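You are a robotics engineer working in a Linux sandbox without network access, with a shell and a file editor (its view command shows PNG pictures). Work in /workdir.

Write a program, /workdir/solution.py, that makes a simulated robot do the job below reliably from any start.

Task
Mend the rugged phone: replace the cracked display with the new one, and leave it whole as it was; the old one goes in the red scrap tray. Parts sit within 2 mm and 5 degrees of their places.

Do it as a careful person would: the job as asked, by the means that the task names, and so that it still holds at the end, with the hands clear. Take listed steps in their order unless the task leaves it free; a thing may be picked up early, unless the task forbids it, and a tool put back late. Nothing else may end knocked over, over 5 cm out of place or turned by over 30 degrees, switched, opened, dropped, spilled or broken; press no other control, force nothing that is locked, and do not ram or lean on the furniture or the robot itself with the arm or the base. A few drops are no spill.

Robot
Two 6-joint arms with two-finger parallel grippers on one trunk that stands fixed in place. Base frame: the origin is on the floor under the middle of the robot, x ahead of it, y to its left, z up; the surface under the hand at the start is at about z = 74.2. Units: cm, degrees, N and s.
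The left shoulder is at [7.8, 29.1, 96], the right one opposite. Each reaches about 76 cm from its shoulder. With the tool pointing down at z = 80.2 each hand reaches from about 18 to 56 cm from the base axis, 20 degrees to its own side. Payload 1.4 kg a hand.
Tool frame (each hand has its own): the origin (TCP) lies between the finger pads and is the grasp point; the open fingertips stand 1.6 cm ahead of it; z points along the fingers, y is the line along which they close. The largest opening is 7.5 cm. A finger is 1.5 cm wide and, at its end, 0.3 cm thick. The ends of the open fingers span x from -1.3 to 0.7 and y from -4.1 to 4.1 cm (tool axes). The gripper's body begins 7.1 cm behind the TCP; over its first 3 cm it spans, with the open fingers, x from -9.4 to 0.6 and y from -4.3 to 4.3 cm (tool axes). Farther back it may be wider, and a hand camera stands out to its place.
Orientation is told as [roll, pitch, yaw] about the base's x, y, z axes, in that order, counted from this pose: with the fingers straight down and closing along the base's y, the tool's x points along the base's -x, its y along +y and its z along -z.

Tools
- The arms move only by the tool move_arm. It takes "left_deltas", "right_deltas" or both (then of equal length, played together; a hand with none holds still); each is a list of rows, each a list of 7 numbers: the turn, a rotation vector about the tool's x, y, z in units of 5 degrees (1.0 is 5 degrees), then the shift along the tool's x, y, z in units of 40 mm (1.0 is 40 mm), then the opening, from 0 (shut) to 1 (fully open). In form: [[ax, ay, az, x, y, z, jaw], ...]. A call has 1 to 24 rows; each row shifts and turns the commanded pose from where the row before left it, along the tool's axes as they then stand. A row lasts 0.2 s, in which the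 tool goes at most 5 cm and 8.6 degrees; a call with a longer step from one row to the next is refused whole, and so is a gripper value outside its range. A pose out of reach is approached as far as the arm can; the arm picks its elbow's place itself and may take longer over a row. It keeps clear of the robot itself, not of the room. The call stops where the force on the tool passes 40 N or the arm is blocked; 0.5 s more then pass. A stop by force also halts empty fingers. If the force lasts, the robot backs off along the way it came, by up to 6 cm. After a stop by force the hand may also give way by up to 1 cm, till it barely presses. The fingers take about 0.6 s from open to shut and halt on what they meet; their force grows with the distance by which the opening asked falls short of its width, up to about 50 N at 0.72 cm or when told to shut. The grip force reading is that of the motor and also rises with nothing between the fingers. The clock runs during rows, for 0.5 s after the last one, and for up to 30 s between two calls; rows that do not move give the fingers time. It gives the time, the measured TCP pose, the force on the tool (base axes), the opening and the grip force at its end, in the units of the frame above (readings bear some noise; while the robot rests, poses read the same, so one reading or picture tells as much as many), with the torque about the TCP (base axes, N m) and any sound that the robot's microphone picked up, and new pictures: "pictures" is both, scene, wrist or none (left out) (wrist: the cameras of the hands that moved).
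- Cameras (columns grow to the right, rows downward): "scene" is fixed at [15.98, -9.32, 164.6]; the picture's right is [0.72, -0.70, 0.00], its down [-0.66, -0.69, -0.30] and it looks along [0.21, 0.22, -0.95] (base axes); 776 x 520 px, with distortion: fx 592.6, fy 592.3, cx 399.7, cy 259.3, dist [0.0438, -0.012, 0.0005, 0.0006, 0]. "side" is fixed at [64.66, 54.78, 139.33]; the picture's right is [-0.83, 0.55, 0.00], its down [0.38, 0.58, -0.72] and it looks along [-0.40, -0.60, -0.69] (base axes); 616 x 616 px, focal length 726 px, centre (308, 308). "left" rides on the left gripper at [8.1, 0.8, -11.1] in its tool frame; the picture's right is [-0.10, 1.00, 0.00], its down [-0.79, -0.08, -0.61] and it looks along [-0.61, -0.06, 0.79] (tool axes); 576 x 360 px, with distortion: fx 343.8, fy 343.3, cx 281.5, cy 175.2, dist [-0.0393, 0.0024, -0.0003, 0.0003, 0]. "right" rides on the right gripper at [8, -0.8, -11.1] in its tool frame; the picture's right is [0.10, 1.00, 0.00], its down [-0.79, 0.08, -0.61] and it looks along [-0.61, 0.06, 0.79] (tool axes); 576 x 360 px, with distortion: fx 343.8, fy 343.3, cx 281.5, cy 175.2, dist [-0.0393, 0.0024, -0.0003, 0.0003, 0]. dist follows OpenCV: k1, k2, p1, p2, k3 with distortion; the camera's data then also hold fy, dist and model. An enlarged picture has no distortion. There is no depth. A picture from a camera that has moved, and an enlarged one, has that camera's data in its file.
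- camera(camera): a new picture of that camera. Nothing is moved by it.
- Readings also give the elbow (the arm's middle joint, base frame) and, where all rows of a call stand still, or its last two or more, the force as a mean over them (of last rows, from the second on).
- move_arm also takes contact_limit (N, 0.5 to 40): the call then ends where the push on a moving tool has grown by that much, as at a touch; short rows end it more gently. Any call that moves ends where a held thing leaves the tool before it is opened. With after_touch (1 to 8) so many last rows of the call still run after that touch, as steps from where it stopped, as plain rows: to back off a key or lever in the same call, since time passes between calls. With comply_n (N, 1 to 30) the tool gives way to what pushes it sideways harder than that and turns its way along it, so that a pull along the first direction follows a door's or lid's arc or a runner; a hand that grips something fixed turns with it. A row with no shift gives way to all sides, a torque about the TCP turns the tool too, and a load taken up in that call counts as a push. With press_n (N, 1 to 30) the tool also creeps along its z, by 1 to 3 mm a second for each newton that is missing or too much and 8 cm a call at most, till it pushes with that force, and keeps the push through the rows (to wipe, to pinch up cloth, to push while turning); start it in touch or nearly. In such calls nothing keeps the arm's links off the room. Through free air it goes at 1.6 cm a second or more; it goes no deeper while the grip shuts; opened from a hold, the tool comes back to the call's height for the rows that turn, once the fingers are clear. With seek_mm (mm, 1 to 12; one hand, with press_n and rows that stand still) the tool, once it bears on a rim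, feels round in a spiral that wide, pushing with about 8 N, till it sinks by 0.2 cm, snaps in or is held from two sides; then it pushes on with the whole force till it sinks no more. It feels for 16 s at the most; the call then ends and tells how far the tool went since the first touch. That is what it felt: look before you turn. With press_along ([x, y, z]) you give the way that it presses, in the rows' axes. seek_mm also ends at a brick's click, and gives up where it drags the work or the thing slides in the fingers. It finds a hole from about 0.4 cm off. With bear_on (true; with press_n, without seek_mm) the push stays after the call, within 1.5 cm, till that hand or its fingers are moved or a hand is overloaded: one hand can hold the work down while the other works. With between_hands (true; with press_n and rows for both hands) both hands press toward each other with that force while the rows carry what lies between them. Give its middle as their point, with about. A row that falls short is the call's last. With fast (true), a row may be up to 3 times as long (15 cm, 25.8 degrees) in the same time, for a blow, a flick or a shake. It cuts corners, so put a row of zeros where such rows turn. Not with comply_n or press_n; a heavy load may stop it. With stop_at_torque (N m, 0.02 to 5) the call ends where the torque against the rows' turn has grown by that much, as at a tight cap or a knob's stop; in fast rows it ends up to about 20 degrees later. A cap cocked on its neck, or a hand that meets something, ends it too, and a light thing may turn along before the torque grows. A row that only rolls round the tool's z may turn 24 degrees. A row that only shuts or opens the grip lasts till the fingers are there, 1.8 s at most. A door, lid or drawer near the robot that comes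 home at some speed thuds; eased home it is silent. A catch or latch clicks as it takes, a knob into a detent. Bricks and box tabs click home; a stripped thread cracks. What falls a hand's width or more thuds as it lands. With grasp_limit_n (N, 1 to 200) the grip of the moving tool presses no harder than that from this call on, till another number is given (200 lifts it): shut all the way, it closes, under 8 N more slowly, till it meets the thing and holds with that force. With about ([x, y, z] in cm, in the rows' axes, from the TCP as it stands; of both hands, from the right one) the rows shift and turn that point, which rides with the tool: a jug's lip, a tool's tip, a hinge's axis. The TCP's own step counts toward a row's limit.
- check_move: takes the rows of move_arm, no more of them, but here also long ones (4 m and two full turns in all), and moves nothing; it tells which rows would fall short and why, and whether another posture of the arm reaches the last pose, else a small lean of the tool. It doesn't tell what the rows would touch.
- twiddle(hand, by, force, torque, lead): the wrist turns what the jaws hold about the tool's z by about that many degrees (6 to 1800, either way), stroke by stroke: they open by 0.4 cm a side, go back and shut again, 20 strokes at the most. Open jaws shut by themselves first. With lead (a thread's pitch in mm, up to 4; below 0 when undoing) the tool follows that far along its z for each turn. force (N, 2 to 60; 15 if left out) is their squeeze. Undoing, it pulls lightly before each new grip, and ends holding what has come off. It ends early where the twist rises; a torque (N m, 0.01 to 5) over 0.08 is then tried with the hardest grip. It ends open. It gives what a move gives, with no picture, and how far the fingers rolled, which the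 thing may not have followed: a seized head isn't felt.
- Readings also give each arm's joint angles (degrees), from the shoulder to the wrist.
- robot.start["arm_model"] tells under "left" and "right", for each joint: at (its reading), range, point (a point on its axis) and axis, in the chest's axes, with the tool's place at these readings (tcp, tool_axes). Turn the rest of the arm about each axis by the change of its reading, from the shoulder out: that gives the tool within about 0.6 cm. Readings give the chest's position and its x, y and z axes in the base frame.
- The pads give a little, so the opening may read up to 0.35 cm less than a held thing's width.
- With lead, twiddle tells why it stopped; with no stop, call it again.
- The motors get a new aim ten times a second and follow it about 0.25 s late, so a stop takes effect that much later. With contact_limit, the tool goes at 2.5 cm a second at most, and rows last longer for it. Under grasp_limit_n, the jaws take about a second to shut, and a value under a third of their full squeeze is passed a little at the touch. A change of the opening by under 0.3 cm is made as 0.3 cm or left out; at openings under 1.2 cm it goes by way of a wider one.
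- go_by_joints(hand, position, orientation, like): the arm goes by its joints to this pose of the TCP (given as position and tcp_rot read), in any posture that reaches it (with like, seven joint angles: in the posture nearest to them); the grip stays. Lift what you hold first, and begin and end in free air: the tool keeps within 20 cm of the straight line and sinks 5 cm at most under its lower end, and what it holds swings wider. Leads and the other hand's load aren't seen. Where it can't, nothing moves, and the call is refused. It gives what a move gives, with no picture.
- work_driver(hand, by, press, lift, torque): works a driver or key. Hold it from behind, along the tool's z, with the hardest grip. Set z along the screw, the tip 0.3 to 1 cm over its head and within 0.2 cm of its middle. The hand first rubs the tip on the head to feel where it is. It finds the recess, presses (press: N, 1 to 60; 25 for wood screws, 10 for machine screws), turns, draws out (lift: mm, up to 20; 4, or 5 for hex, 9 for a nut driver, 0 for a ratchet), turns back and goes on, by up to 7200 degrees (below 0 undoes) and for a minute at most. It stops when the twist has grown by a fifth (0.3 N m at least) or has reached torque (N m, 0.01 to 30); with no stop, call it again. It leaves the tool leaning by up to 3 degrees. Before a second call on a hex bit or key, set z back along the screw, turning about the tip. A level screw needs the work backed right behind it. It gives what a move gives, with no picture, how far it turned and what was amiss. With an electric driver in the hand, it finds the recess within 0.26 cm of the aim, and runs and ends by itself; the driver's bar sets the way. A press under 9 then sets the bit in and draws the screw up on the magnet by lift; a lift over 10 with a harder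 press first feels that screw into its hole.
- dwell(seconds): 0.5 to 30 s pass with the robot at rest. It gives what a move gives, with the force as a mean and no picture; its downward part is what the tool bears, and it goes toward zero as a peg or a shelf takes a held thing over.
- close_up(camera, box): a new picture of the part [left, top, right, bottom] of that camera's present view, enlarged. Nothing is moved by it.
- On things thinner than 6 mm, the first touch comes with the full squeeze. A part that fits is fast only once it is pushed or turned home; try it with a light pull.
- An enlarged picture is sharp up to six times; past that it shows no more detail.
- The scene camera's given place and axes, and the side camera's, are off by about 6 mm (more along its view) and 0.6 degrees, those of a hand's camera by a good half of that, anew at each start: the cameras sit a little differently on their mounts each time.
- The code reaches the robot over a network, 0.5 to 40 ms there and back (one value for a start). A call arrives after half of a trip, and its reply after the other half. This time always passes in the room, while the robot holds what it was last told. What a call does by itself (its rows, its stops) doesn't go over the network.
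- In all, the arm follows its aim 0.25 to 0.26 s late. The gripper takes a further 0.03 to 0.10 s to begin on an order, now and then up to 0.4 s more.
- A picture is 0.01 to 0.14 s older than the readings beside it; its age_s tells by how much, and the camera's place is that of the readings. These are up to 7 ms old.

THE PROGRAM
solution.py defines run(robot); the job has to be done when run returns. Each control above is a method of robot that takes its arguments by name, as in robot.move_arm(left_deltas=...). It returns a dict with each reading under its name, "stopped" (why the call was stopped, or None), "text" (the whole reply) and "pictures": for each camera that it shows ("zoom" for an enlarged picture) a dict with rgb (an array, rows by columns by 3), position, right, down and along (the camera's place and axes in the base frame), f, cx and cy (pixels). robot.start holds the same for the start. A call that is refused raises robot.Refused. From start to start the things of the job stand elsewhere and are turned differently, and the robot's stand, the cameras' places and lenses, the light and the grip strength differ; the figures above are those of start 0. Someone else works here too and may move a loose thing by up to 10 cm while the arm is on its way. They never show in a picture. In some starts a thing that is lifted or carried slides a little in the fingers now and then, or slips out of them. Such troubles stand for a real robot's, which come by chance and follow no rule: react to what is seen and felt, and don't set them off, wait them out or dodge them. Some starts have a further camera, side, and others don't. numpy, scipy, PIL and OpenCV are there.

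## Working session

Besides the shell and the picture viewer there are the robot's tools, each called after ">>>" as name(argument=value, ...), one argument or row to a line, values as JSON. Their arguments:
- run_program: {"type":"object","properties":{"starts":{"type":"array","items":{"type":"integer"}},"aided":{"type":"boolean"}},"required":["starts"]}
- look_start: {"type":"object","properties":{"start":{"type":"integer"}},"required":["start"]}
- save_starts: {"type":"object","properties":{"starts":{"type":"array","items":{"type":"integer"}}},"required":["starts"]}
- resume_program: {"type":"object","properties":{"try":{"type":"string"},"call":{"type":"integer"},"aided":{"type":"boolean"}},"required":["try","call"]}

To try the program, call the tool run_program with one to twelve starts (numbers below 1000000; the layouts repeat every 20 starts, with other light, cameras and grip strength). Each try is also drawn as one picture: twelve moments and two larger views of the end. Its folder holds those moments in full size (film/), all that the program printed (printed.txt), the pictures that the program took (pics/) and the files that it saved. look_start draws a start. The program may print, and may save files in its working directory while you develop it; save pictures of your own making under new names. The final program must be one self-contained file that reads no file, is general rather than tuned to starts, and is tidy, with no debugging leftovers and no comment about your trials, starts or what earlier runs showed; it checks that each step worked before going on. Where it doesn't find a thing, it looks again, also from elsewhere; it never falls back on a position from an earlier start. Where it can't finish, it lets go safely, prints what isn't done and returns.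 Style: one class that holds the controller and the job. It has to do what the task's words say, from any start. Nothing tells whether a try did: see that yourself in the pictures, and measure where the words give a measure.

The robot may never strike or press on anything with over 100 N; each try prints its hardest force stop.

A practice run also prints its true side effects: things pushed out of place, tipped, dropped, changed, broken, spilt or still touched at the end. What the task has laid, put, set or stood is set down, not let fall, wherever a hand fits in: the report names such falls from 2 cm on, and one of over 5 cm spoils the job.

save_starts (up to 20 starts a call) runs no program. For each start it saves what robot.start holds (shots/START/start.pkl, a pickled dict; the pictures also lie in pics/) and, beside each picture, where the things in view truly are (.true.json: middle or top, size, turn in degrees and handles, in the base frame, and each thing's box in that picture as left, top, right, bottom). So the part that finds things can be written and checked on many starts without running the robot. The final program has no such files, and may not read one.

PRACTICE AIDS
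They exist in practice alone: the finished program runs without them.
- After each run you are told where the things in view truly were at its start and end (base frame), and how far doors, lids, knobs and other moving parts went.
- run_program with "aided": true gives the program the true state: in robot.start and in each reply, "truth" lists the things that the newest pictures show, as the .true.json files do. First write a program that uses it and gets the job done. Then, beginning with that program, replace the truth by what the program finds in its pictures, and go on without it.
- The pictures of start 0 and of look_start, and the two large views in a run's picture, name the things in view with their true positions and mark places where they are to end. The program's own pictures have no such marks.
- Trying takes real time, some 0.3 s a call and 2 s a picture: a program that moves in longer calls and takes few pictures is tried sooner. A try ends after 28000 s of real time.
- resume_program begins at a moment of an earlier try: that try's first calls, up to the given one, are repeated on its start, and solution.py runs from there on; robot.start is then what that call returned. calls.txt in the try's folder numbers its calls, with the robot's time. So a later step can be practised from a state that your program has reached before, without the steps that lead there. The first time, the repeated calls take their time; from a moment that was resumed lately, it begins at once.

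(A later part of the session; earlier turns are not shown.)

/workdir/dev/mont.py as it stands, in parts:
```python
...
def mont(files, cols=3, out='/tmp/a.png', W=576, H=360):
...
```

>>> run_program(
  starts=[217,219,220,221,222,223,229,238,5227,73412,410259,888801],
)

```text
start 217: the program ran to its end; ended at 659 s after 555 calls; force stops 0; side effects: none; picture: runs/086_start217/film.png
truly, at the start (base frame, cm): rugged phone body middle [43.0, 9.5, 76.3], turned -90.0 degrees; new display middle [44.5, 28.4, 75.5], turned -79.0 degrees; phone bezel middle [43.0, 9.5, 77.0], turned -90.0 degrees; orange bumper middle [49.6, 9.5, 77.1], turned -90.0 degrees; grey bumper middle [36.4, 9.5, 77.1], turned -90.0 degrees; cracked display middle [43.0, 9.5, 76.8], turned -90.0 degrees; scrap top [43.0, -13.0, 74.6], turned -90.0 degrees; red scrap tray middle [43.0, -13.0, 75.4], turned -90.0 degrees; screen rest middle [44.5, 28.4, 74.7], turned -82.0 degrees; purple cloth middle [41.8, -38.2, 75.5], its own corners [[45.0, -31.5, 74.2], [38.7, -36.9, 74.1], [36.2, -48.6, 74.1], [52.6, -37.1, 74.1]], 25% lying open; leaflet middle [69.3, 16.0, 87.5], turned -90.0 degrees
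truly, at the end (base frame, cm): rugged phone body middle [43.0, 9.5, 76.3], turned -90.0 degrees; new display middle [43.0, 9.5, 76.8], turned -90.0 degrees; display bracket middle [49.0, 9.5, 76.9], turned -90.0 degrees; phone bezel middle [43.0, 9.5, 77.0], turned -90.0 degrees; orange bumper middle [49.7, 9.5, 77.1], turned -89.0 degrees; grey bumper middle [36.4, 9.5, 77.1], turned -90.0 degrees; cracked display middle [42.9, -13.1, 74.8], turned -90.0 degrees; scrap top [43.0, -13.0, 74.6], turned -90.0 degrees; purple cloth middle [41.8, -38.2, 75.5], its own corners [[45.0, -31.5, 74.2], [38.7, -36.9, 74.1], [36.2, -48.6, 74.1], [52.6, -37.1, 74.1]], 25% lying open; screen rest middle [44.5, 28.4, 74.7], turned -82.0 degrees; red scrap tray middle [43.0, -13.0, 75.4], turned -90.0 degrees
The phone is mended.

start 219: the program ran to its end; ended at 879 s after 746 calls; force stops 0; side effects: none; picture: runs/086_start219/film.png
truly, at the start (base frame, cm): rugged phone body middle [43.0, -0.5, 76.3], turned -90.0 degrees; new display middle [44.5, 12.2, 75.5], turned -101.0 degrees; phone bezel middle [43.0, -0.5, 77.0], turned -90.0 degrees; orange bumper middle [49.6, -0.5, 77.1], turned -90.0 degrees; grey bumper middle [36.4, -0.5, 77.1], turned -90.0 degrees; cracked display middle [43.0, -0.5, 76.8], turned -90.0 degrees; scrap top [43.0, -23.0, 74.6], turned -90.0 degrees; red scrap tray middle [43.0, -23.0, 75.4], turned -90.0 degrees; screen rest middle [44.5, 12.2, 74.7], turned -104.0 degrees; purple cloth middle [41.8, -48.2, 75.5], its own corners [[45.0, -41.5, 74.2], [38.7, -46.9, 74.1], [36.2, -58.6, 74.1], [52.6, -47.1, 74.1]], 25% lying open; leaflet middle [64.8, -8.1, 87.5], turned -94.0 degrees
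truly, at the end (base frame, cm): rugged phone body middle [43.0, -0.5, 76.3], turned -90.0 degrees; new display middle [43.1, -0.4, 76.8], turned -90.0 degrees; phone bezel middle [43.0, -0.5, 77.0], turned -90.0 degrees; orange bumper middle [49.7, -0.5, 77.1], turned -92.0 degrees; grey bumper middle [36.4, -0.5, 77.1], turned -90.0 degrees; cracked display middle [43.3, -23.1, 74.8], turned -90.0 degrees; scrap top [43.0, -23.0, 74.6], turned -90.0 degrees; purple cloth middle [41.8, -48.2, 75.5], its own corners [[45.0, -41.5, 74.2], [38.7, -46.9, 74.1], [36.2, -58.6, 74.1], [52.6, -47.1, 74.1]], 25% lying open; red scrap tray middle [43.0, -23.0, 75.4], turned -90.0 degrees; screen rest middle [44.5, 12.2, 74.7], turned -104.0 degrees
Trouble: a pose was out of reach of the right arm.
Trouble: stopped in row 2 (left hand): the arm was blocked; the commanded pose is now the measured one.
Trouble: stopped in row 2 (left hand): the arm was blocked; the commanded pose is now the measured one.
Trouble: the grey bumper was not where it had been.
The phone is mended.

start 220: the program ran to its end; ended at 751 s after 615 calls; force stops 0; side effects: none; picture: runs/086_start220/film.png
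truly, at the start (base frame, cm): rugged phone body middle [38.0, 9.5, 76.3], turned -90.0 degrees; new display middle [38.9, 24.8, 75.5], turned -80.0 degrees; phone bezel middle [38.0, 9.5, 77.0], turned -90.0 degrees; orange bumper middle [44.6, 9.5, 77.1], turned -90.0 degrees; grey bumper middle [31.4, 9.5, 77.1], turned -90.0 degrees; cracked display middle [38.0, 9.5, 76.8], turned -90.0 degrees; scrap top [38.0, -13.0, 74.6], turned -90.0 degrees; red scrap tray middle [38.0, -13.0, 75.4], turned -90.0 degrees; screen rest middle [38.9, 24.8, 74.7], turned -83.0 degrees; purple cloth middle [36.8, -38.2, 75.5], its own corners [[40.0, -31.5, 74.2], [33.7, -36.9, 74.1], [31.2, -48.6, 74.1], [47.6, -37.1, 74.1]], 25% lying open; leaflet middle [64.9, 5.1, 87.5], turned -99.0 degrees
truly, at the end (base frame, cm): rugged phone body middle [38.0, 9.5, 76.3], turned -90.0 degrees; new display middle [38.0, 9.5, 76.8], turned -90.0 degrees; phone bezel middle [38.0, 9.5, 77.0], turned -90.0 degrees; orange bumper middle [44.7, 9.5, 77.1], turned -90.0 degrees; grey bumper middle [31.4, 9.5, 77.1], turned -90.0 degrees; cracked display middle [38.6, -13.1, 74.8], turned -90.0 degrees; scrap top [38.0, -13.0, 74.6], turned -90.0 degrees; purple cloth middle [36.8, -38.2, 75.5], its own corners [[40.0, -31.5, 74.2], [33.7, -36.9, 74.1], [31.2, -48.6, 74.1], [47.6, -37.1, 74.1]], 25% lying open; screen rest middle [38.9, 24.9, 74.7], turned -83.0 degrees; red scrap tray middle [38.0, -13.0, 75.4], turned -90.0 degrees
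Trouble: stopped in row 4 (left hand): the held thing left the tool; the commanded pose is now the measured one.
The phone is mended.

start 221: the program ran to its end; ended at 645 s after 541 calls; force stops 0; side effects: none; picture: runs/086_start221/film.png
truly, at the start (base frame, cm): rugged phone body middle [43.0, -0.5, 76.3], turned -90.0 degrees; new display middle [34.1, 13.3, 75.5], turned -62.0 degrees; phone bezel middle [43.0, -0.5, 77.0], turned -90.0 degrees; orange bumper middle [49.6, -0.5, 77.1], turned -90.0 degrees; grey bumper middle [36.4, -0.5, 77.1], turned -90.0 degrees; cracked display middle [43.0, -0.5, 76.8], turned -90.0 degrees; scrap top [43.0, -23.0, 74.6], turned -90.0 degrees; screen rest middle [34.1, 13.3, 74.7], turned -65.0 degrees; red scrap tray middle [43.0, -23.0, 75.4], turned -90.0 degrees; purple cloth middle [41.8, -48.2, 75.5], its own corners [[45.0, -41.5, 74.2], [38.7, -46.9, 74.1], [36.2, -58.6, 74.1], [52.6, -47.1, 74.1]], 25% lying open
truly, at the end (base frame, cm): rugged phone body middle [43.0, -0.5, 76.3], turned -90.0 degrees; new display middle [43.0, -0.6, 76.8], turned -90.0 degrees; display bracket middle [49.0, -0.6, 76.9], turned -88.0 degrees; phone bezel middle [43.0, -0.5, 77.0], turned -90.0 degrees; orange bumper middle [49.7, -0.5, 77.1], turned -89.0 degrees; grey bumper middle [36.4, -0.5, 77.1], turned -90.0 degrees; cracked display middle [43.6, -23.0, 74.8], turned -90.0 degrees; scrap top [43.0, -23.0, 74.6], turned -90.0 degrees; purple cloth middle [41.8, -48.2, 75.5], its own corners [[45.0, -41.5, 74.2], [38.7, -46.9, 74.1], [36.2, -58.6, 74.1], [52.6, -47.1, 74.1]], 25% lying open; red scrap tray middle [43.0, -23.0, 75.4], turned -90.0 degrees; screen rest middle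 [34.2, 13.3, 74.7], turned -65.0 degrees
The phone is mended.

start 222: the program ran to its end; ended at 734 s after 568 calls; force stops 0; side effects: none; picture: runs/086_start222/film.png
truly, at the start (base frame, cm): rugged phone body middle [43.0, -0.5, 76.3], turned -90.0 degrees; new display middle [41.8, 19.1, 75.5], turned -70.0 degrees; phone bezel middle [43.0, -0.5, 77.0], turned -90.0 degrees; orange bumper middle [49.6, -0.5, 77.1], turned -90.0 degrees; grey bumper middle [36.4, -0.5, 77.1], turned -90.0 degrees; cracked display middle [43.0, -0.5, 76.8], turned -90.0 degrees; scrap top [43.0, -23.0, 74.6], turned -90.0 degrees; red scrap tray middle [43.0, -23.0, 75.4], turned -90.0 degrees; screen rest middle [41.8, 19.1, 74.7], turned -73.0 degrees; purple cloth middle [41.8, -48.2, 75.5], its own corners [[45.0, -41.5, 74.2], [38.7, -46.9, 74.1], [36.2, -58.6, 74.1], [52.6, -47.1, 74.1]], 25% lying open
truly, at the end (base frame, cm): rugged phone body middle [43.0, -0.5, 76.3], turned -90.0 degrees; new display middle [43.0, -0.5, 76.8], turned -90.0 degrees; display bracket middle [49.0, -0.5, 76.9], turned -89.0 degrees; display bracket middle [37.1, -0.5, 76.9], turned -90.0 degrees; phone bezel middle [43.0, -0.5, 77.0], turned -90.0 degrees; orange bumper middle [49.7, -0.5, 77.1], turned -90.0 degrees; grey bumper middle [36.4, -0.5, 77.1], turned -90.0 degrees; cracked display middle [43.3, -23.1, 74.8], turned -90.0 degrees; scrap top [43.0, -23.0, 74.6], turned -90.0 degrees; purple cloth middle [41.8, -48.2, 75.5], its own corners [[45.0, -41.5, 74.2], [38.7, -46.9, 74.1], [36.2, -58.6, 74.1], [52.6, -47.1, 74.1]], 25% lying open; red scrap tray middle [43.0, -23.0, 75.4], turned -90.0 degrees; screen rest middle [41.8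, 19.1, 74.7], turned -73.0 degrees
Trouble: a pose was out of reach of the right arm.
The phone is mended.

start 223: the program ran to its end; ended at 683 s after 534 calls; force stops 0; side effects: none; picture: runs/086_start223/film.png
truly, at the start (base frame, cm): rugged phone body middle [38.0, 9.5, 76.3], turned -90.0 degrees; new display middle [29.5, 27.3, 75.5], turned -50.0 degrees; phone bezel middle [38.0, 9.5, 77.0], turned -90.0 degrees; orange bumper middle [44.6, 9.5, 77.1], turned -90.0 degrees; grey bumper middle [31.3, 9.5, 77.1], turned -90.0 degrees; cracked display middle [38.0, 9.5, 76.8], turned -90.0 degrees; scrap top [38.0, -13.0, 74.6], turned -90.0 degrees; screen rest middle [29.5, 27.3, 74.7], turned -53.0 degrees; red scrap tray middle [38.0, -13.0, 75.4], turned -90.0 degrees; leaflet middle [60.0, 18.1, 87.5], turned -88.0 degrees; purple cloth middle [36.8, -38.2, 75.5], its own corners [[40.0, -31.5, 74.2], [33.8, -36.9, 74.1], [31.2, -48.6, 74.1], [47.6, -37.1, 74.1]], 25% lying open
truly, at the end (base frame, cm): rugged phone body middle [38.0, 9.5, 76.3], turned -90.0 degrees; new display middle [38.0, 9.6, 76.8], turned -90.0 degrees; display bracket middle [44.0, 9.6, 76.9], turned -91.0 degrees; display bracket middle [32.0, 9.6, 76.9], turned -90.0 degrees; phone bezel middle [38.0, 9.5, 77.0], turned -90.0 degrees; orange bumper middle [44.7, 9.6, 77.1], turned -90.0 degrees; grey bumper middle [31.4, 9.5, 77.1], turned -90.0 degrees; cracked display middle [37.9, -13.3, 74.8], turned -90.0 degrees; scrap top [38.0, -13.0, 74.6], turned -90.0 degrees; purple cloth middle [36.8, -38.2, 75.5], its own corners [[40.0, -31.5, 74.2], [33.8, -36.9, 74.1], [31.2, -48.6, 74.1], [47.6, -37.1, 74.1]], 25% lying open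; screen rest middle [29.5, 27.3, 74.7], turned -53.0 degrees; red scrap tray middle [38.0, -13.0, 75.4], turned -90.0 degrees; leaflet middle [60.0, 18.1, 87.5], turned -88.0 degrees
Trouble: the tray was not where it had been.
The phone is mended.

start 229: the program ran to its end; ended at 953 s after 826 calls; force stops 0; side effects: none; picture: runs/086_start229/film.png
truly, at the start (base frame, cm): rugged phone body middle [38.0, 14.5, 76.3], turned -90.0 degrees; new display middle [35.7, 26.8, 75.5], turned -117.0 degrees; phone bezel middle [38.0, 14.5, 77.0], turned -90.0 degrees; orange bumper middle [44.6, 14.5, 77.1], turned -90.0 degrees; grey bumper middle [31.4, 14.5, 77.1], turned -90.0 degrees; cracked display middle [38.0, 14.5, 76.8], turned -90.0 degrees; scrap top [38.0, -8.0, 74.6], turned -90.0 degrees; screen rest middle [35.7, 26.8, 74.7], turned -120.0 degrees; red scrap tray middle [38.0, -8.0, 75.4], turned -90.0 degrees; leaflet middle [59.9, 18.2, 87.5], turned -87.0 degrees; purple cloth middle [36.8, -33.2, 75.5], its own corners [[40.0, -26.5, 74.2], [33.7, -31.9, 74.1], [31.2, -43.6, 74.1], [47.6, -32.1, 74.1]], 25% lying open
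truly, at the end (base frame, cm): rugged phone body middle [37.6, 14.5, 76.5], turned -90.0 degrees; new display middle [37.5, 14.4, 77.0], turned -90.0 degrees; phone bezel middle [37.6, 14.5, 77.1], turned -90.0 degrees; orange bumper middle [44.2, 14.5, 77.1], turned -90.0 degrees; grey bumper middle [30.9, 14.4, 77.5], turned -89.0 degrees; cracked display middle [38.4, -7.9, 74.8], turned -90.0 degrees; scrap top [38.0, -8.0, 74.6], turned -90.0 degrees; purple cloth middle [36.8, -33.2, 75.5], its own corners [[40.0, -26.5, 74.2], [33.7, -31.9, 74.1], [31.2, -43.6, 74.1], [47.6, -32.1, 74.1]], 25% lying open; screen rest middle [35.8, 26.8, 74.7], turned -120.0 degrees; red scrap tray middle [38.0, -8.0, 75.4], turned -90.0 degrees; leaflet middle [59.9, 18.2, 87.5], turned -87.0 degrees
Trouble: the grey bumper does not show clearly in the hand.
Trouble: the grey bumper does not go into its seat.
Trouble: the grey bumper does not sit in its seat.
Trouble: the grey bumper does not sit in its seat.
Trouble: the grey bumper does not sit in its seat.
The phone is mended.

start 238: the program ran to its end; ended at 903 s after 602 calls; force stops 0; side effects: none; picture: runs/086_start238/film.png
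truly, at the start (base frame, cm): rugged phone body middle [38.0, 4.5, 76.3], turned -90.0 degrees; new display middle [27.8, 15.9, 75.5], turned -53.0 degrees; phone bezel middle [38.0, 4.5, 77.0], turned -90.0 degrees; orange bumper middle [44.6, 4.5, 77.1], turned -90.0 degrees; grey bumper middle [31.3, 4.5, 77.1], turned -90.0 degrees; cracked display middle [38.0, 4.5, 76.8], turned -90.0 degrees; scrap top [38.0, -18.0, 74.6], turned -90.0 degrees; red scrap tray middle [38.0, -18.0, 75.4], turned -90.0 degrees; screen rest middle [27.8, 15.9, 74.7], turned -56.0 degrees; leaflet middle [59.9, 3.3, 87.5], turned -88.0 degrees; purple cloth middle [36.9, -43.2, 75.5], its own corners [[40.0, -36.5, 74.2], [33.8, -41.9, 74.1], [31.2, -53.6, 74.1], [47.6, -42.1, 74.1]], 25% lying open
truly, at the end (base frame, cm): rugged phone body middle [38.0, 4.5, 76.3], turned -90.0 degrees; new display middle [27.4, 15.8, 75.5], turned -53.0 degrees; display bracket middle [41.2, 24.3, 74.4], turned -89.0 degrees; display bracket middle [37.0, 24.2, 74.4], turned -90.0 degrees; phone bezel middle [31.1, -5.4, 74.5], turned -90.0 degrees; orange bumper middle [38.0, 16.5, 74.9], turned -90.0 degrees; grey bumper middle [41.9, 16.1, 74.9], turned -89.0 degrees; cracked display middle [38.3, -18.1, 74.8], turned -90.0 degrees; scrap top [38.0, -18.0, 74.6], turned -90.0 degrees; purple cloth middle [36.9, -43.2, 75.5], its own corners [[40.0, -36.5, 74.2], [33.8, -41.9, 74.1], [31.2, -53.6, 74.1], [47.6, -42.1, 74.1]], 25% lying open; red scrap tray middle [38.0, -18.0, 75.4], turned -90.0 degrees; screen rest middle [27.8, 15.8, 74.7], turned -56.0 degrees
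Trouble: stopped in row 7 (left hand): the held thing left the tool; the commanded pose is now the measured one.
Trouble: there is no room on the mat.
Trouble: stopped in row 8 (left hand): the held thing left the tool; the commanded pose is now the measured one.
Trouble: there is no room on the mat.
Trouble: there is no room on the mat.
Trouble: there is no room on the mat.
Trouble: there is no room on the mat.
Trouble: there is no room on the mat.
Trouble: there is no room on the mat.
Not done: fit the new display, fit the far bracket, fit the near bracket, fit the bezel, fit the orange bumper, fit the grey bumper.

start 5227: the program ran to its end; ended at 701 s after 565 calls; force stops 0; side effects: none; picture: runs/086_start5227/film.png
truly, at the start (base frame, cm): rugged phone body middle [48.0, 4.5, 76.3], turned -90.0 degrees; new display middle [45.5, 20.0, 75.5], turned -59.0 degrees; phone bezel middle [48.0, 4.5, 77.0], turned -90.0 degrees; orange bumper middle [54.6, 4.5, 77.1], turned -90.0 degrees; grey bumper middle [41.4, 4.5, 77.1], turned -90.0 degrees; cracked display middle [48.0, 4.5, 76.8], turned -90.0 degrees; scrap top [48.0, -18.0, 74.6], turned -90.0 degrees; red scrap tray middle [48.0, -18.0, 75.4], turned -90.0 degrees; screen rest middle [45.5, 20.0, 74.7], turned -62.0 degrees; purple cloth middle [46.8, -43.2, 75.5], its own corners [[50.0, -36.5, 74.2], [43.7, -41.9, 74.1], [41.2, -53.6, 74.1], [57.6, -42.1, 74.1]], 25% lying open
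truly, at the end (base frame, cm): rugged phone body middle [48.0, 4.5, 76.3], turned -90.0 degrees; new display middle [48.0, 4.5, 76.8], turned -90.0 degrees; display bracket middle [54.0, 4.5, 76.9], turned -90.0 degrees; phone bezel middle [48.0, 4.5, 77.0], turned -90.0 degrees; orange bumper middle [54.7, 4.5, 77.1], turned -90.0 degrees; grey bumper middle [41.4, 4.5, 77.1], turned -90.0 degrees; cracked display middle [48.0, -18.1, 74.8], turned -90.0 degrees; scrap top [48.0, -18.0, 74.6], turned -90.0 degrees; purple cloth middle [46.8, -43.2, 75.5], its own corners [[50.0, -36.5, 74.2], [43.7, -41.9, 74.1], [41.2, -53.6, 74.1], [57.6, -42.1, 74.1]], 25% lying open; red scrap tray middle [48.0, -18.0, 75.4], turned -90.0 degrees; screen rest middle [45.5, 20.0, 74.7], turned -62.0 degrees
The phone is mended.

start 73412: the program ran to its end; ended at 764 s after 586 calls; force stops 0; side effects: none; picture: runs/086_start73412/film.png
truly, at the start (base frame, cm): rugged phone body middle [48.0, 14.5, 76.3], turned -90.0 degrees; new display middle [35.9, 26.8, 75.5], turned -120.0 degrees; phone bezel middle [48.0, 14.5, 77.0], turned -90.0 degrees; orange bumper middle [54.6, 14.5, 77.1], turned -90.0 degrees; grey bumper middle [41.3, 14.5, 77.1], turned -90.0 degrees; cracked display middle [48.0, 14.5, 76.8], turned -90.0 degrees; scrap top [48.0, -8.0, 74.6], turned -90.0 degrees; screen rest middle [35.9, 26.8, 74.7], turned -123.0 degrees; red scrap tray middle [48.0, -8.0, 75.4], turned -90.0 degrees; purple cloth middle [46.8, -33.2, 75.5], its own corners [[50.0, -26.5, 74.2], [43.8, -31.9, 74.1], [41.2, -43.6, 74.1], [57.6, -32.1, 74.1]], 25% lying open
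truly, at the end (base frame, cm): rugged phone body middle [48.0, 14.5, 76.3], turned -90.0 degrees; new display middle [48.0, 14.5, 76.8], turned -90.0 degrees; display bracket middle [54.0, 14.5, 76.9], turned -91.0 degrees; display bracket middle [42.0, 14.5, 76.9], turned -91.0 degrees; phone bezel middle [48.0, 14.5, 77.0], turned -90.0 degrees; orange bumper middle [54.6, 14.5, 77.1], turned -90.0 degrees; grey bumper middle [41.3, 14.5, 77.1], turned -90.0 degrees; cracked display middle [48.0, -8.2, 74.8], turned -90.0 degrees; scrap top [48.0, -8.0, 74.6], turned -90.0 degrees; screen rest middle [35.9, 26.8, 74.7], turned -123.0 degrees; purple cloth middle [46.8, -33.2, 75.5], its own corners [[50.0, -26.5, 74.2], [43.8, -31.9, 74.1], [41.2, -43.6, 74.1], [57.6, -32.1, 74.1]], 25% lying open; red scrap tray middle [48.0, -8.0, 75.4], turned -90.0 degrees
The phone is mended.

start 410259: the program ran to its end; ended at 1296 s after 1172 calls; force stops 0; side effects: none; picture: runs/086_start410259/film.png
truly, at the start (base frame, cm): rugged phone body middle [43.0, -0.5, 76.3], turned -90.0 degrees; new display middle [44.5, 12.2, 75.5], turned -101.0 degrees; phone bezel middle [43.0, -0.5, 77.0], turned -90.0 degrees; orange bumper middle [49.6, -0.5, 77.1], turned -90.0 degrees; grey bumper middle [36.4, -0.5, 77.1], turned -90.0 degrees; cracked display middle [43.0, -0.5, 76.8], turned -90.0 degrees; scrap top [43.0, -23.0, 74.6], turned -90.0 degrees; screen rest middle [44.5, 12.2, 74.7], turned -104.0 degrees; red scrap tray middle [43.0, -23.0, 75.4], turned -90.0 degrees; leaflet middle [64.8, -8.1, 87.5], turned -94.0 degrees; purple cloth middle [41.8, -48.2, 75.5], its own corners [[45.0, -41.5, 74.2], [38.7, -46.9, 74.1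], [36.2, -58.6, 74.1], [52.6, -47.1, 74.1]], 25% lying open
truly, at the end (base frame, cm): rugged phone body middle [43.0, -0.5, 76.3], turned -90.0 degrees; new display middle [43.0, -0.5, 76.8], turned -90.0 degrees; display bracket middle [49.0, -0.4, 76.9], turned -90.0 degrees; display bracket middle [37.0, -0.4, 76.9], turned -91.0 degrees; phone bezel middle [43.0, -0.5, 77.0], turned -90.0 degrees; orange bumper middle [46.1, -11.3, 75.0], turned -106.0 degrees; grey bumper middle [34.6, -10.9, 74.9], turned -90.0 degrees; cracked display middle [43.5, -23.1, 74.8], turned -90.0 degrees; scrap top [43.0, -23.0, 74.6], turned -90.0 degrees; purple cloth middle [41.8, -48.2, 75.5], its own corners [[45.0, -41.5, 74.2], [38.7, -46.9, 74.1], [36.2, -58.6, 74.1], [52.6, -47.1, 74.1]], 25% lying open; red scrap tray middle [43.0, -23.0, 75.4], turned -90.0 degrees; screen rest middle [44.5, 12.2, 74.7], turned -104.0 degrees
Trouble: a pose was out of reach of the right arm.
Trouble: the fingers did not get hold of the far bracket.
Trouble: the fingers did not get hold of the far bracket.
Trouble: the fingers did not get hold of the far bracket.
Trouble: the fingers did not get hold of the far bracket.
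Trouble: the far bracket was not where it had been.
Trouble: the orange bumper was not where it had been.
Trouble: the orange bumper is out of reach.
Trouble: the orange bumper is out of reach.
Trouble: the orange bumper is out of reach.
Trouble: the orange bumper is out of reach.
Trouble: the orange bumper is out of reach.
Trouble: the orange bumper is out of reach.
Trouble: the orange bumper is out of reach.
Trouble: the orange bumper was not where it had been.
Not done: fit the orange bumper, fit the grey bumper.

start 888801: the program ran to its end; ended at 781 s after 669 calls; force stops 0; side effects: none; picture: runs/086_start888801/film.png
truly, at the start (base frame, cm): rugged phone body middle [43.0, -0.5, 76.3], turned -90.0 degrees; new display middle [34.1, 13.3, 75.5], turned -62.0 degrees; phone bezel middle [43.0, -0.5, 77.0], turned -90.0 degrees; orange bumper middle [49.6, -0.5, 77.1], turned -90.0 degrees; grey bumper middle [36.4, -0.5, 77.1], turned -90.0 degrees; cracked display middle [43.0, -0.5, 76.8], turned -90.0 degrees; scrap top [43.0, -23.0, 74.6], turned -90.0 degrees; red scrap tray middle [43.0, -23.0, 75.4], turned -90.0 degrees; screen rest middle [34.1, 13.3, 74.7], turned -65.0 degrees; purple cloth middle [41.8, -48.2, 75.5], its own corners [[45.0, -41.5, 74.2], [38.7, -46.9, 74.1], [36.2, -58.6, 74.1], [52.6, -47.1, 74.1]], 25% lying open
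truly, at the end (base frame, cm): rugged phone body middle [43.0, -0.5, 76.3], turned -90.0 degrees; new display middle [43.0, -0.5, 76.8], turned -90.0 degrees; phone bezel middle [43.0, -0.5, 77.0], turned -90.0 degrees; orange bumper middle [49.6, -0.5, 77.1], turned -89.0 degrees; grey bumper middle [36.3, -0.5, 77.1], turned -90.0 degrees; cracked display middle [43.6, -22.9, 74.8], turned -90.0 degrees; scrap top [43.0, -23.0, 74.6], turned -90.0 degrees; purple cloth middle [41.8, -48.2, 75.5], its own corners [[45.0, -41.5, 74.2], [38.7, -46.9, 74.1], [36.2, -58.6, 74.1], [52.6, -47.1, 74.1]], 25% lying open; red scrap tray middle [43.0, -23.0, 75.4], turned -90.0 degrees; screen rest middle [34.1, 13.3, 74.7], turned -65.0 degrees
Trouble: the bezel was not where it had been.
Trouble: stopped in row 2 (left hand): the arm was blocked; the commanded pose is now the measured one.
The phone is mended.
```

View /workdir/runs/086_start238/film.png

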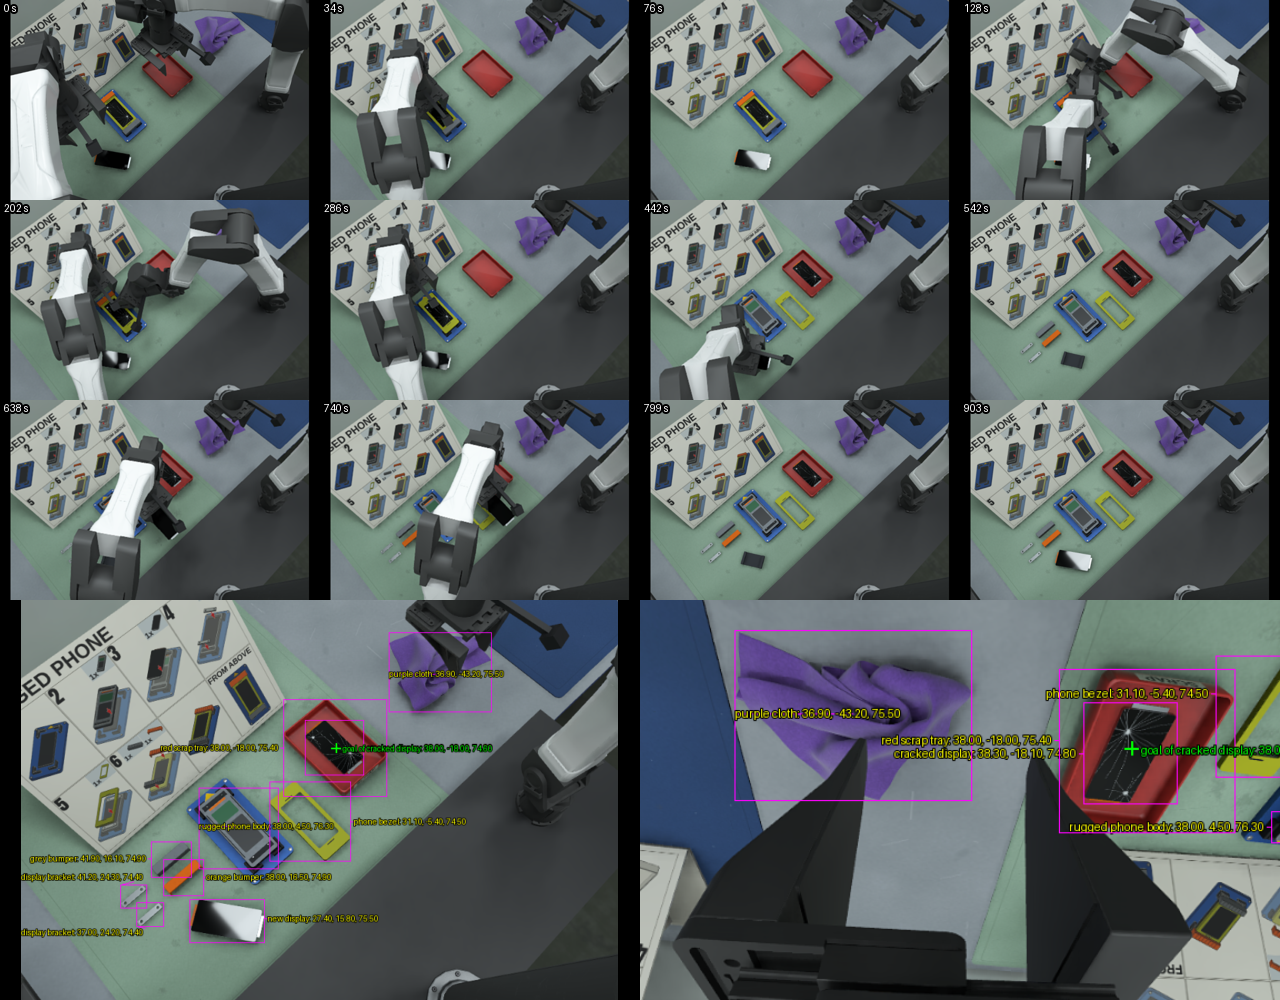

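View /workdir/runs/086_start410259/film.png

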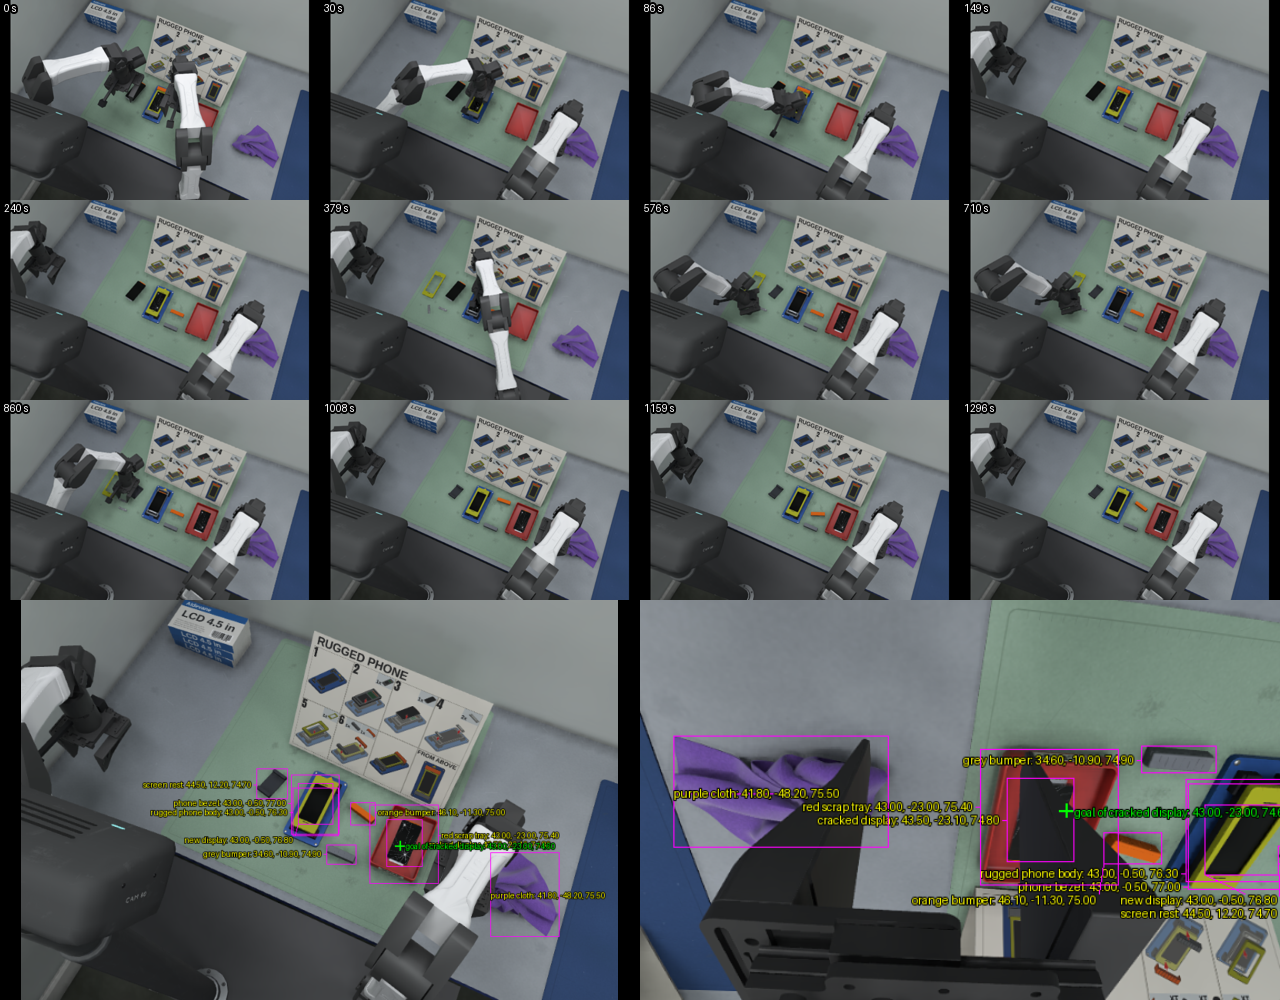

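View /workdir/runs/086_start229/film.png

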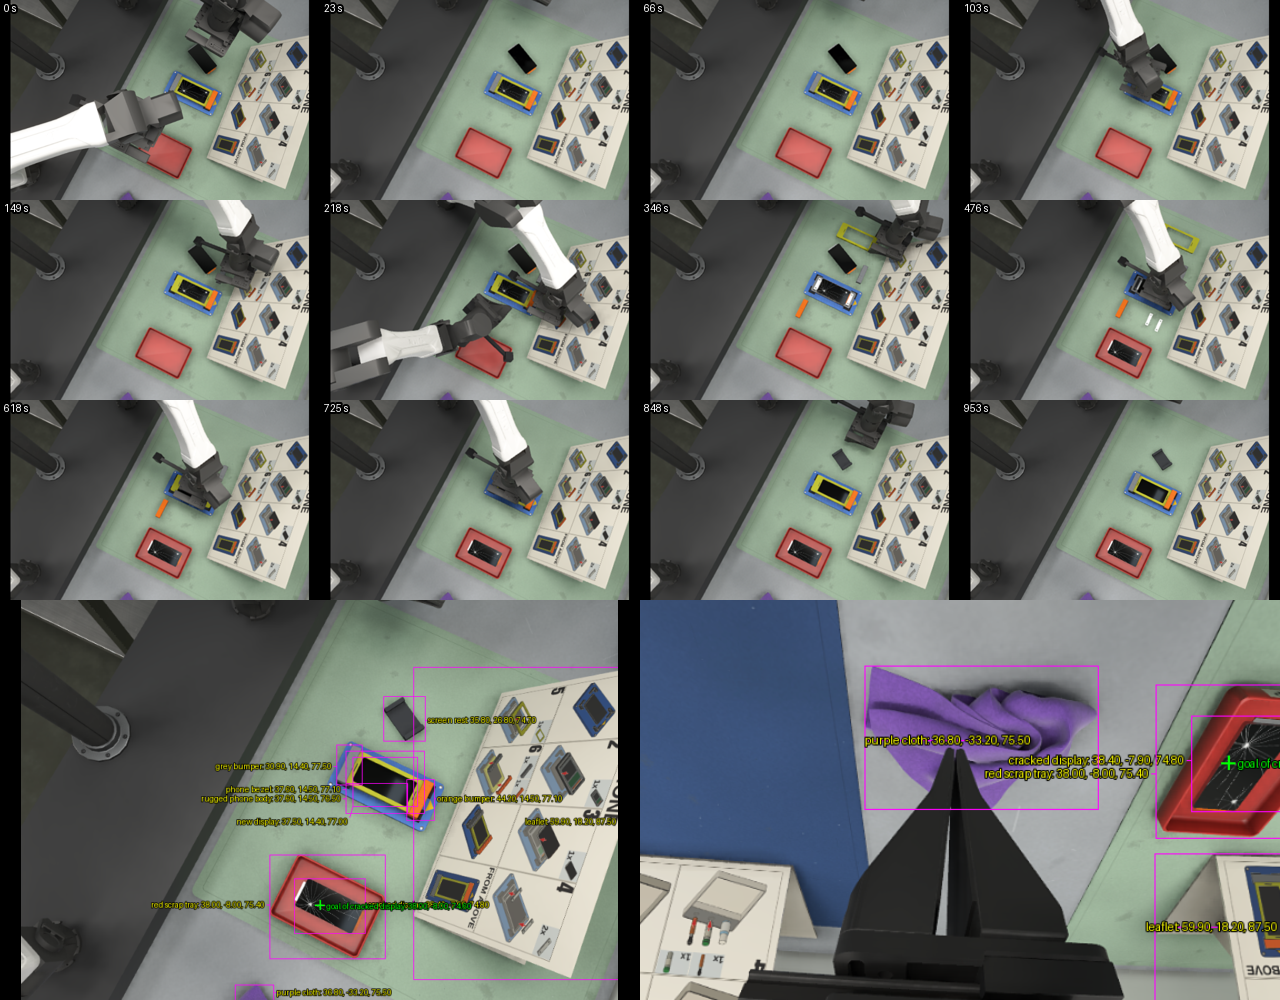

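```bash
cd /workdir; for s in 238 410259 229; do ls runs/086_start$s/pics | wc -l; ls runs/086_start$s/pics | tail -8; done; cat dev/mont.py
```

```text
276
633_left.json
633_left.png
636_left.json
636_left.png
640_left.json
640_left.png
650_zoom.json
650_zoom.png
368
982_zoom.json
982_zoom.png
987_zoom.json
987_zoom.png
991_zoom.json
991_zoom.png
994_zoom.json
994_zoom.png
320
865_zoom.json
865_zoom.png
870_zoom.json
870_zoom.png
873_zoom.json
873_zoom.png
876_zoom.json
876_zoom.png
import sys, cv2, numpy as np
def mont(files, cols=3, out='/tmp/a.png', W=576, H=360):
    ims=[]
    for f in files:
        im = cv2.imread(f) if isinstance(f,str) else f
        s=min(W/im.shape[1],H/im.shape[0])
        if abs(s-1)>0.01: im=cv2.resize(im,None,fx=s,fy=s,interpolation=cv2.INTER_AREA if s<1 else cv2.INTER_CUBIC)
        c=np.zeros((H,W,3),np.uint8); im=im[:H,:W]; c[:im.shape[0],:im.shape[1]]=im
        if isinstance(f,str): cv2.putText(c,f.split('/')[-1][:-4],(3,12),0,0.45,(0,255,255),1)
        ims.append(c)
    while len(ims)%cols: ims.append(ims[0]*0)
    cv2.imwrite(out,np.vstack([np.hstack(ims[i:i+cols]) for i in range(0,len(ims),cols)]))
if __name__=='__main__':
    mont(sys.argv[2:],int(sys.argv[1]))
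```

```bash
cd /workdir; ls runs/086_start410259/pics/*.png | sed 's/.*\///; s/.png//' | sort -n | tail -75 | tr '\n' ' '; echo; ls runs/086_start229/pics/*.png | sed 's/.*\///; s/.png//' | sort -n | tail -75 | tr '\n' ' '; echo; sed -n 490,826p runs/086_start229/calls.txt | awk '{printf "%s:%s ",$1,substr($4,1,4)}'
```

```text
884_zoom 887_zoom 891_zoom 894_zoom 896_zoom 900_zoom 902_zoom 904_zoom 906_zoom 908_zoom 910_zoom 917_zoom 919_zoom 924_zoom 925_zoom 930_zoom 932_zoom 936_zoom 940_zoom 943_zoom 945_zoom 947_zoom 960_zoom 968_zoom 970_zoom 974_zoom 975_zoom 980_zoom 982_zoom 987_zoom 991_zoom 994_zoom 1000_zoom 1002_zoom 1006_zoom 1010_zoom 1024_zoom 1030_zoom 1037_scene 1038_zoom 1056_scene 1057_zoom 1074_scene 1075_zoom 1076_zoom 1077_zoom 1078_zoom 1079_zoom 1082_right 1083_zoom 1091_zoom 1109_scene 1110_zoom 1111_zoom 1112_zoom 1113_zoom 1114_zoom 1131_scene 1132_zoom 1149_scene 1150_zoom 1167_scene 1168_zoom 1169_zoom 1170_zoom 1171_zoom 1172_zoom 1175_right 1176_zoom 1195_scene 1196_zoom 1201_zoom 1206_zoom 1208_zoom 1222_zoom 
431_zoom 433_zoom 436_zoom 445_zoom 450_zoom 452_zoom 456_zoom 457_zoom 462_zoom 464_zoom 474_zoom 478_zoom 481_zoom 484_zoom 486_zoom 491_zoom 495_zoom 497_zoom 501_zoom 502_zoom 508_zoom 510_zoom 521_zoom 526_zoom 529_zoom 533_zoom 535_zoom 537_zoom 542_zoom 547_zoom 559_zoom 565_zoom 567_zoom 574_zoom 579_zoom 582_zoom 586_zoom 600_zoom 606_zoom 608_zoom 612_zoom 618_zoom 624_left 631_zoom 635_zoom 637_zoom 645_zoom 651_zoom 655_zoom 659_zoom 661_zoom 677_zoom 694_zoom 698_zoom 715_zoom 732_zoom 735_zoom 754_left 761_zoom 765_zoom 767_zoom 772_zoom 777_zoom 780_zoom 784_zoom 791_zoom 795_zoom 812_zoom 816_zoom 834_zoom 850_zoom 865_zoom 870_zoom 873_zoom 876_zoom 
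490:move 491:clos 492:move 493:move 494:move 495:clos 496:move 497:move 498:move 499:go_b 500:clos 501:move 502:go_b 503:go_b 504:move 505:move 506:move 507:move 508:move 509:move 510:move 511:move 512:clos 513:chec 514:move 515:move 516:move 517:go_b 518:clos 519:move 520:clos 521:go_b 522:go_b 523:move 524:go_b 525:go_b 526:go_b 527:clos 528:move 529:move 530:move 531:clos 532:move 533:go_b 534:clos 535:move 536:move 537:go_b 538:clos 539:move 540:move 541:move 542:move 543:move 544:move 545:move 546:move 547:move 548:move 549:move 550:move 551:move 552:clos 553:chec 554:move 555:move 556:move 557:go_b 558:clos 559:move 560:clos 561:go_b 562:move 563:go_b 564:clos 565:go_b 566:move 567:move 568:move 569:clos 570:move 571:move 572:chec 573:move 574:go_b 575:came 576:move 577:go_b 578:move 579:move 580:move 581:move 582:clos 583:chec 584:move 585:go_b 586:clos 587:move 588:clos 589:go_b 590:move 591:go_b 592:go_b 593:go_b 594:go_b 595:go_b 596:clos 597:go_b 598:go_b 599:move 600:move 601:move 602:clos 603:move 604:go_b 605:clos 606:move 607:move 608:go_b 609:clos 610:go_b 611:clos 612:move 613:move 614:move 615:move 616:move 617:move 618:move 619:move 620:move 621:move 622:move 623:move 624:move 625:move 626:move 627:clos 628:move 629:move 630:move 631:move 632:move 633:move 634:move 635:move 636:move 637:move 638:move 639:move 640:move 641:move 642:go_b 643:clos 644:go_b 645:go_b 646:go_b 647:clos 648:move 649:move 650:move 651:move 652:move 653:move 654:move 655:move 656:move 657:move 658:move 659:move 660:move 661:move 662:go_b 663:go_b 664:clos 665:move 666:move 667:move 668:move 669:move 670:move 671:move 672:move 673:move 674:move 675:move 676:move 677:move 678:move 679:move 680:go_b 681:clos 682:go_b 683:clos 684:move 685:move 686:move 687:move 688:move 689:move 690:move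 691:move 692:move 693:move 694:move 695:move 696:move 697:move 698:chec 699:move 700:move 701:go_b 702:came 703:move 704:go_b 705:move 706:move 707:move 708:move 709:clos 710:chec 711:move 712:go_b 713:clos 714:move 715:clos 716:go_b 717:move 718:go_b 719:go_b 720:clos 721:move 722:move 723:move 724:clos 725:move 726:go_b 727:clos 728:move 729:move 730:go_b 731:clos 732:go_b 733:go_b 734:go_b 735:go_b 736:go_b 737:go_b 738:clos 739:go_b 740:go_b 741:go_b 742:clos 743:move 744:move 745:move 746:move 747:move 748:move 749:move 750:move 751:move 752:move 753:move 754:move 755:move 756:move 757:go_b 758:go_b 759:clos 760:go_b 761:go_b 762:go_b 763:clos 764:move 765:move 766:move 767:move 768:move 769:move 770:move 771:move 772:move 773:move 774:move 775:move 776:move 777:move 778:go_b 779:go_b 780:clos 781:move 782:move 783:move 784:move 785:move 786:move 787:move 788:move 789:move 790:move 791:move 792:move 793:move 794:move 795:go_b 796:clos 797:move 798:move 799:move 800:move 801:move 802:move 803:move 804:move 805:move 806:move 807:move 808:move 809:move 810:move 811:clos 812:move 813:move 814:move 815:clos 816:move 817:move 818:clos 819:move 820:move 821:clos 822:move 823:move 824:move 825:go_b 
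```

```bash
cd /workdir/runs/086_start229/pics; rm -f /tmp/a.png; python3 -c "
import sys; sys.path.insert(0,'/workdir/dev')
from mont import mont
mont([f'{n}_zoom.png' for n in (618,651,655,659,661,677,694,698,715,732,735,777,780,795,834,876)],4,W=400,H=254)"
```

```text
(no output)
```

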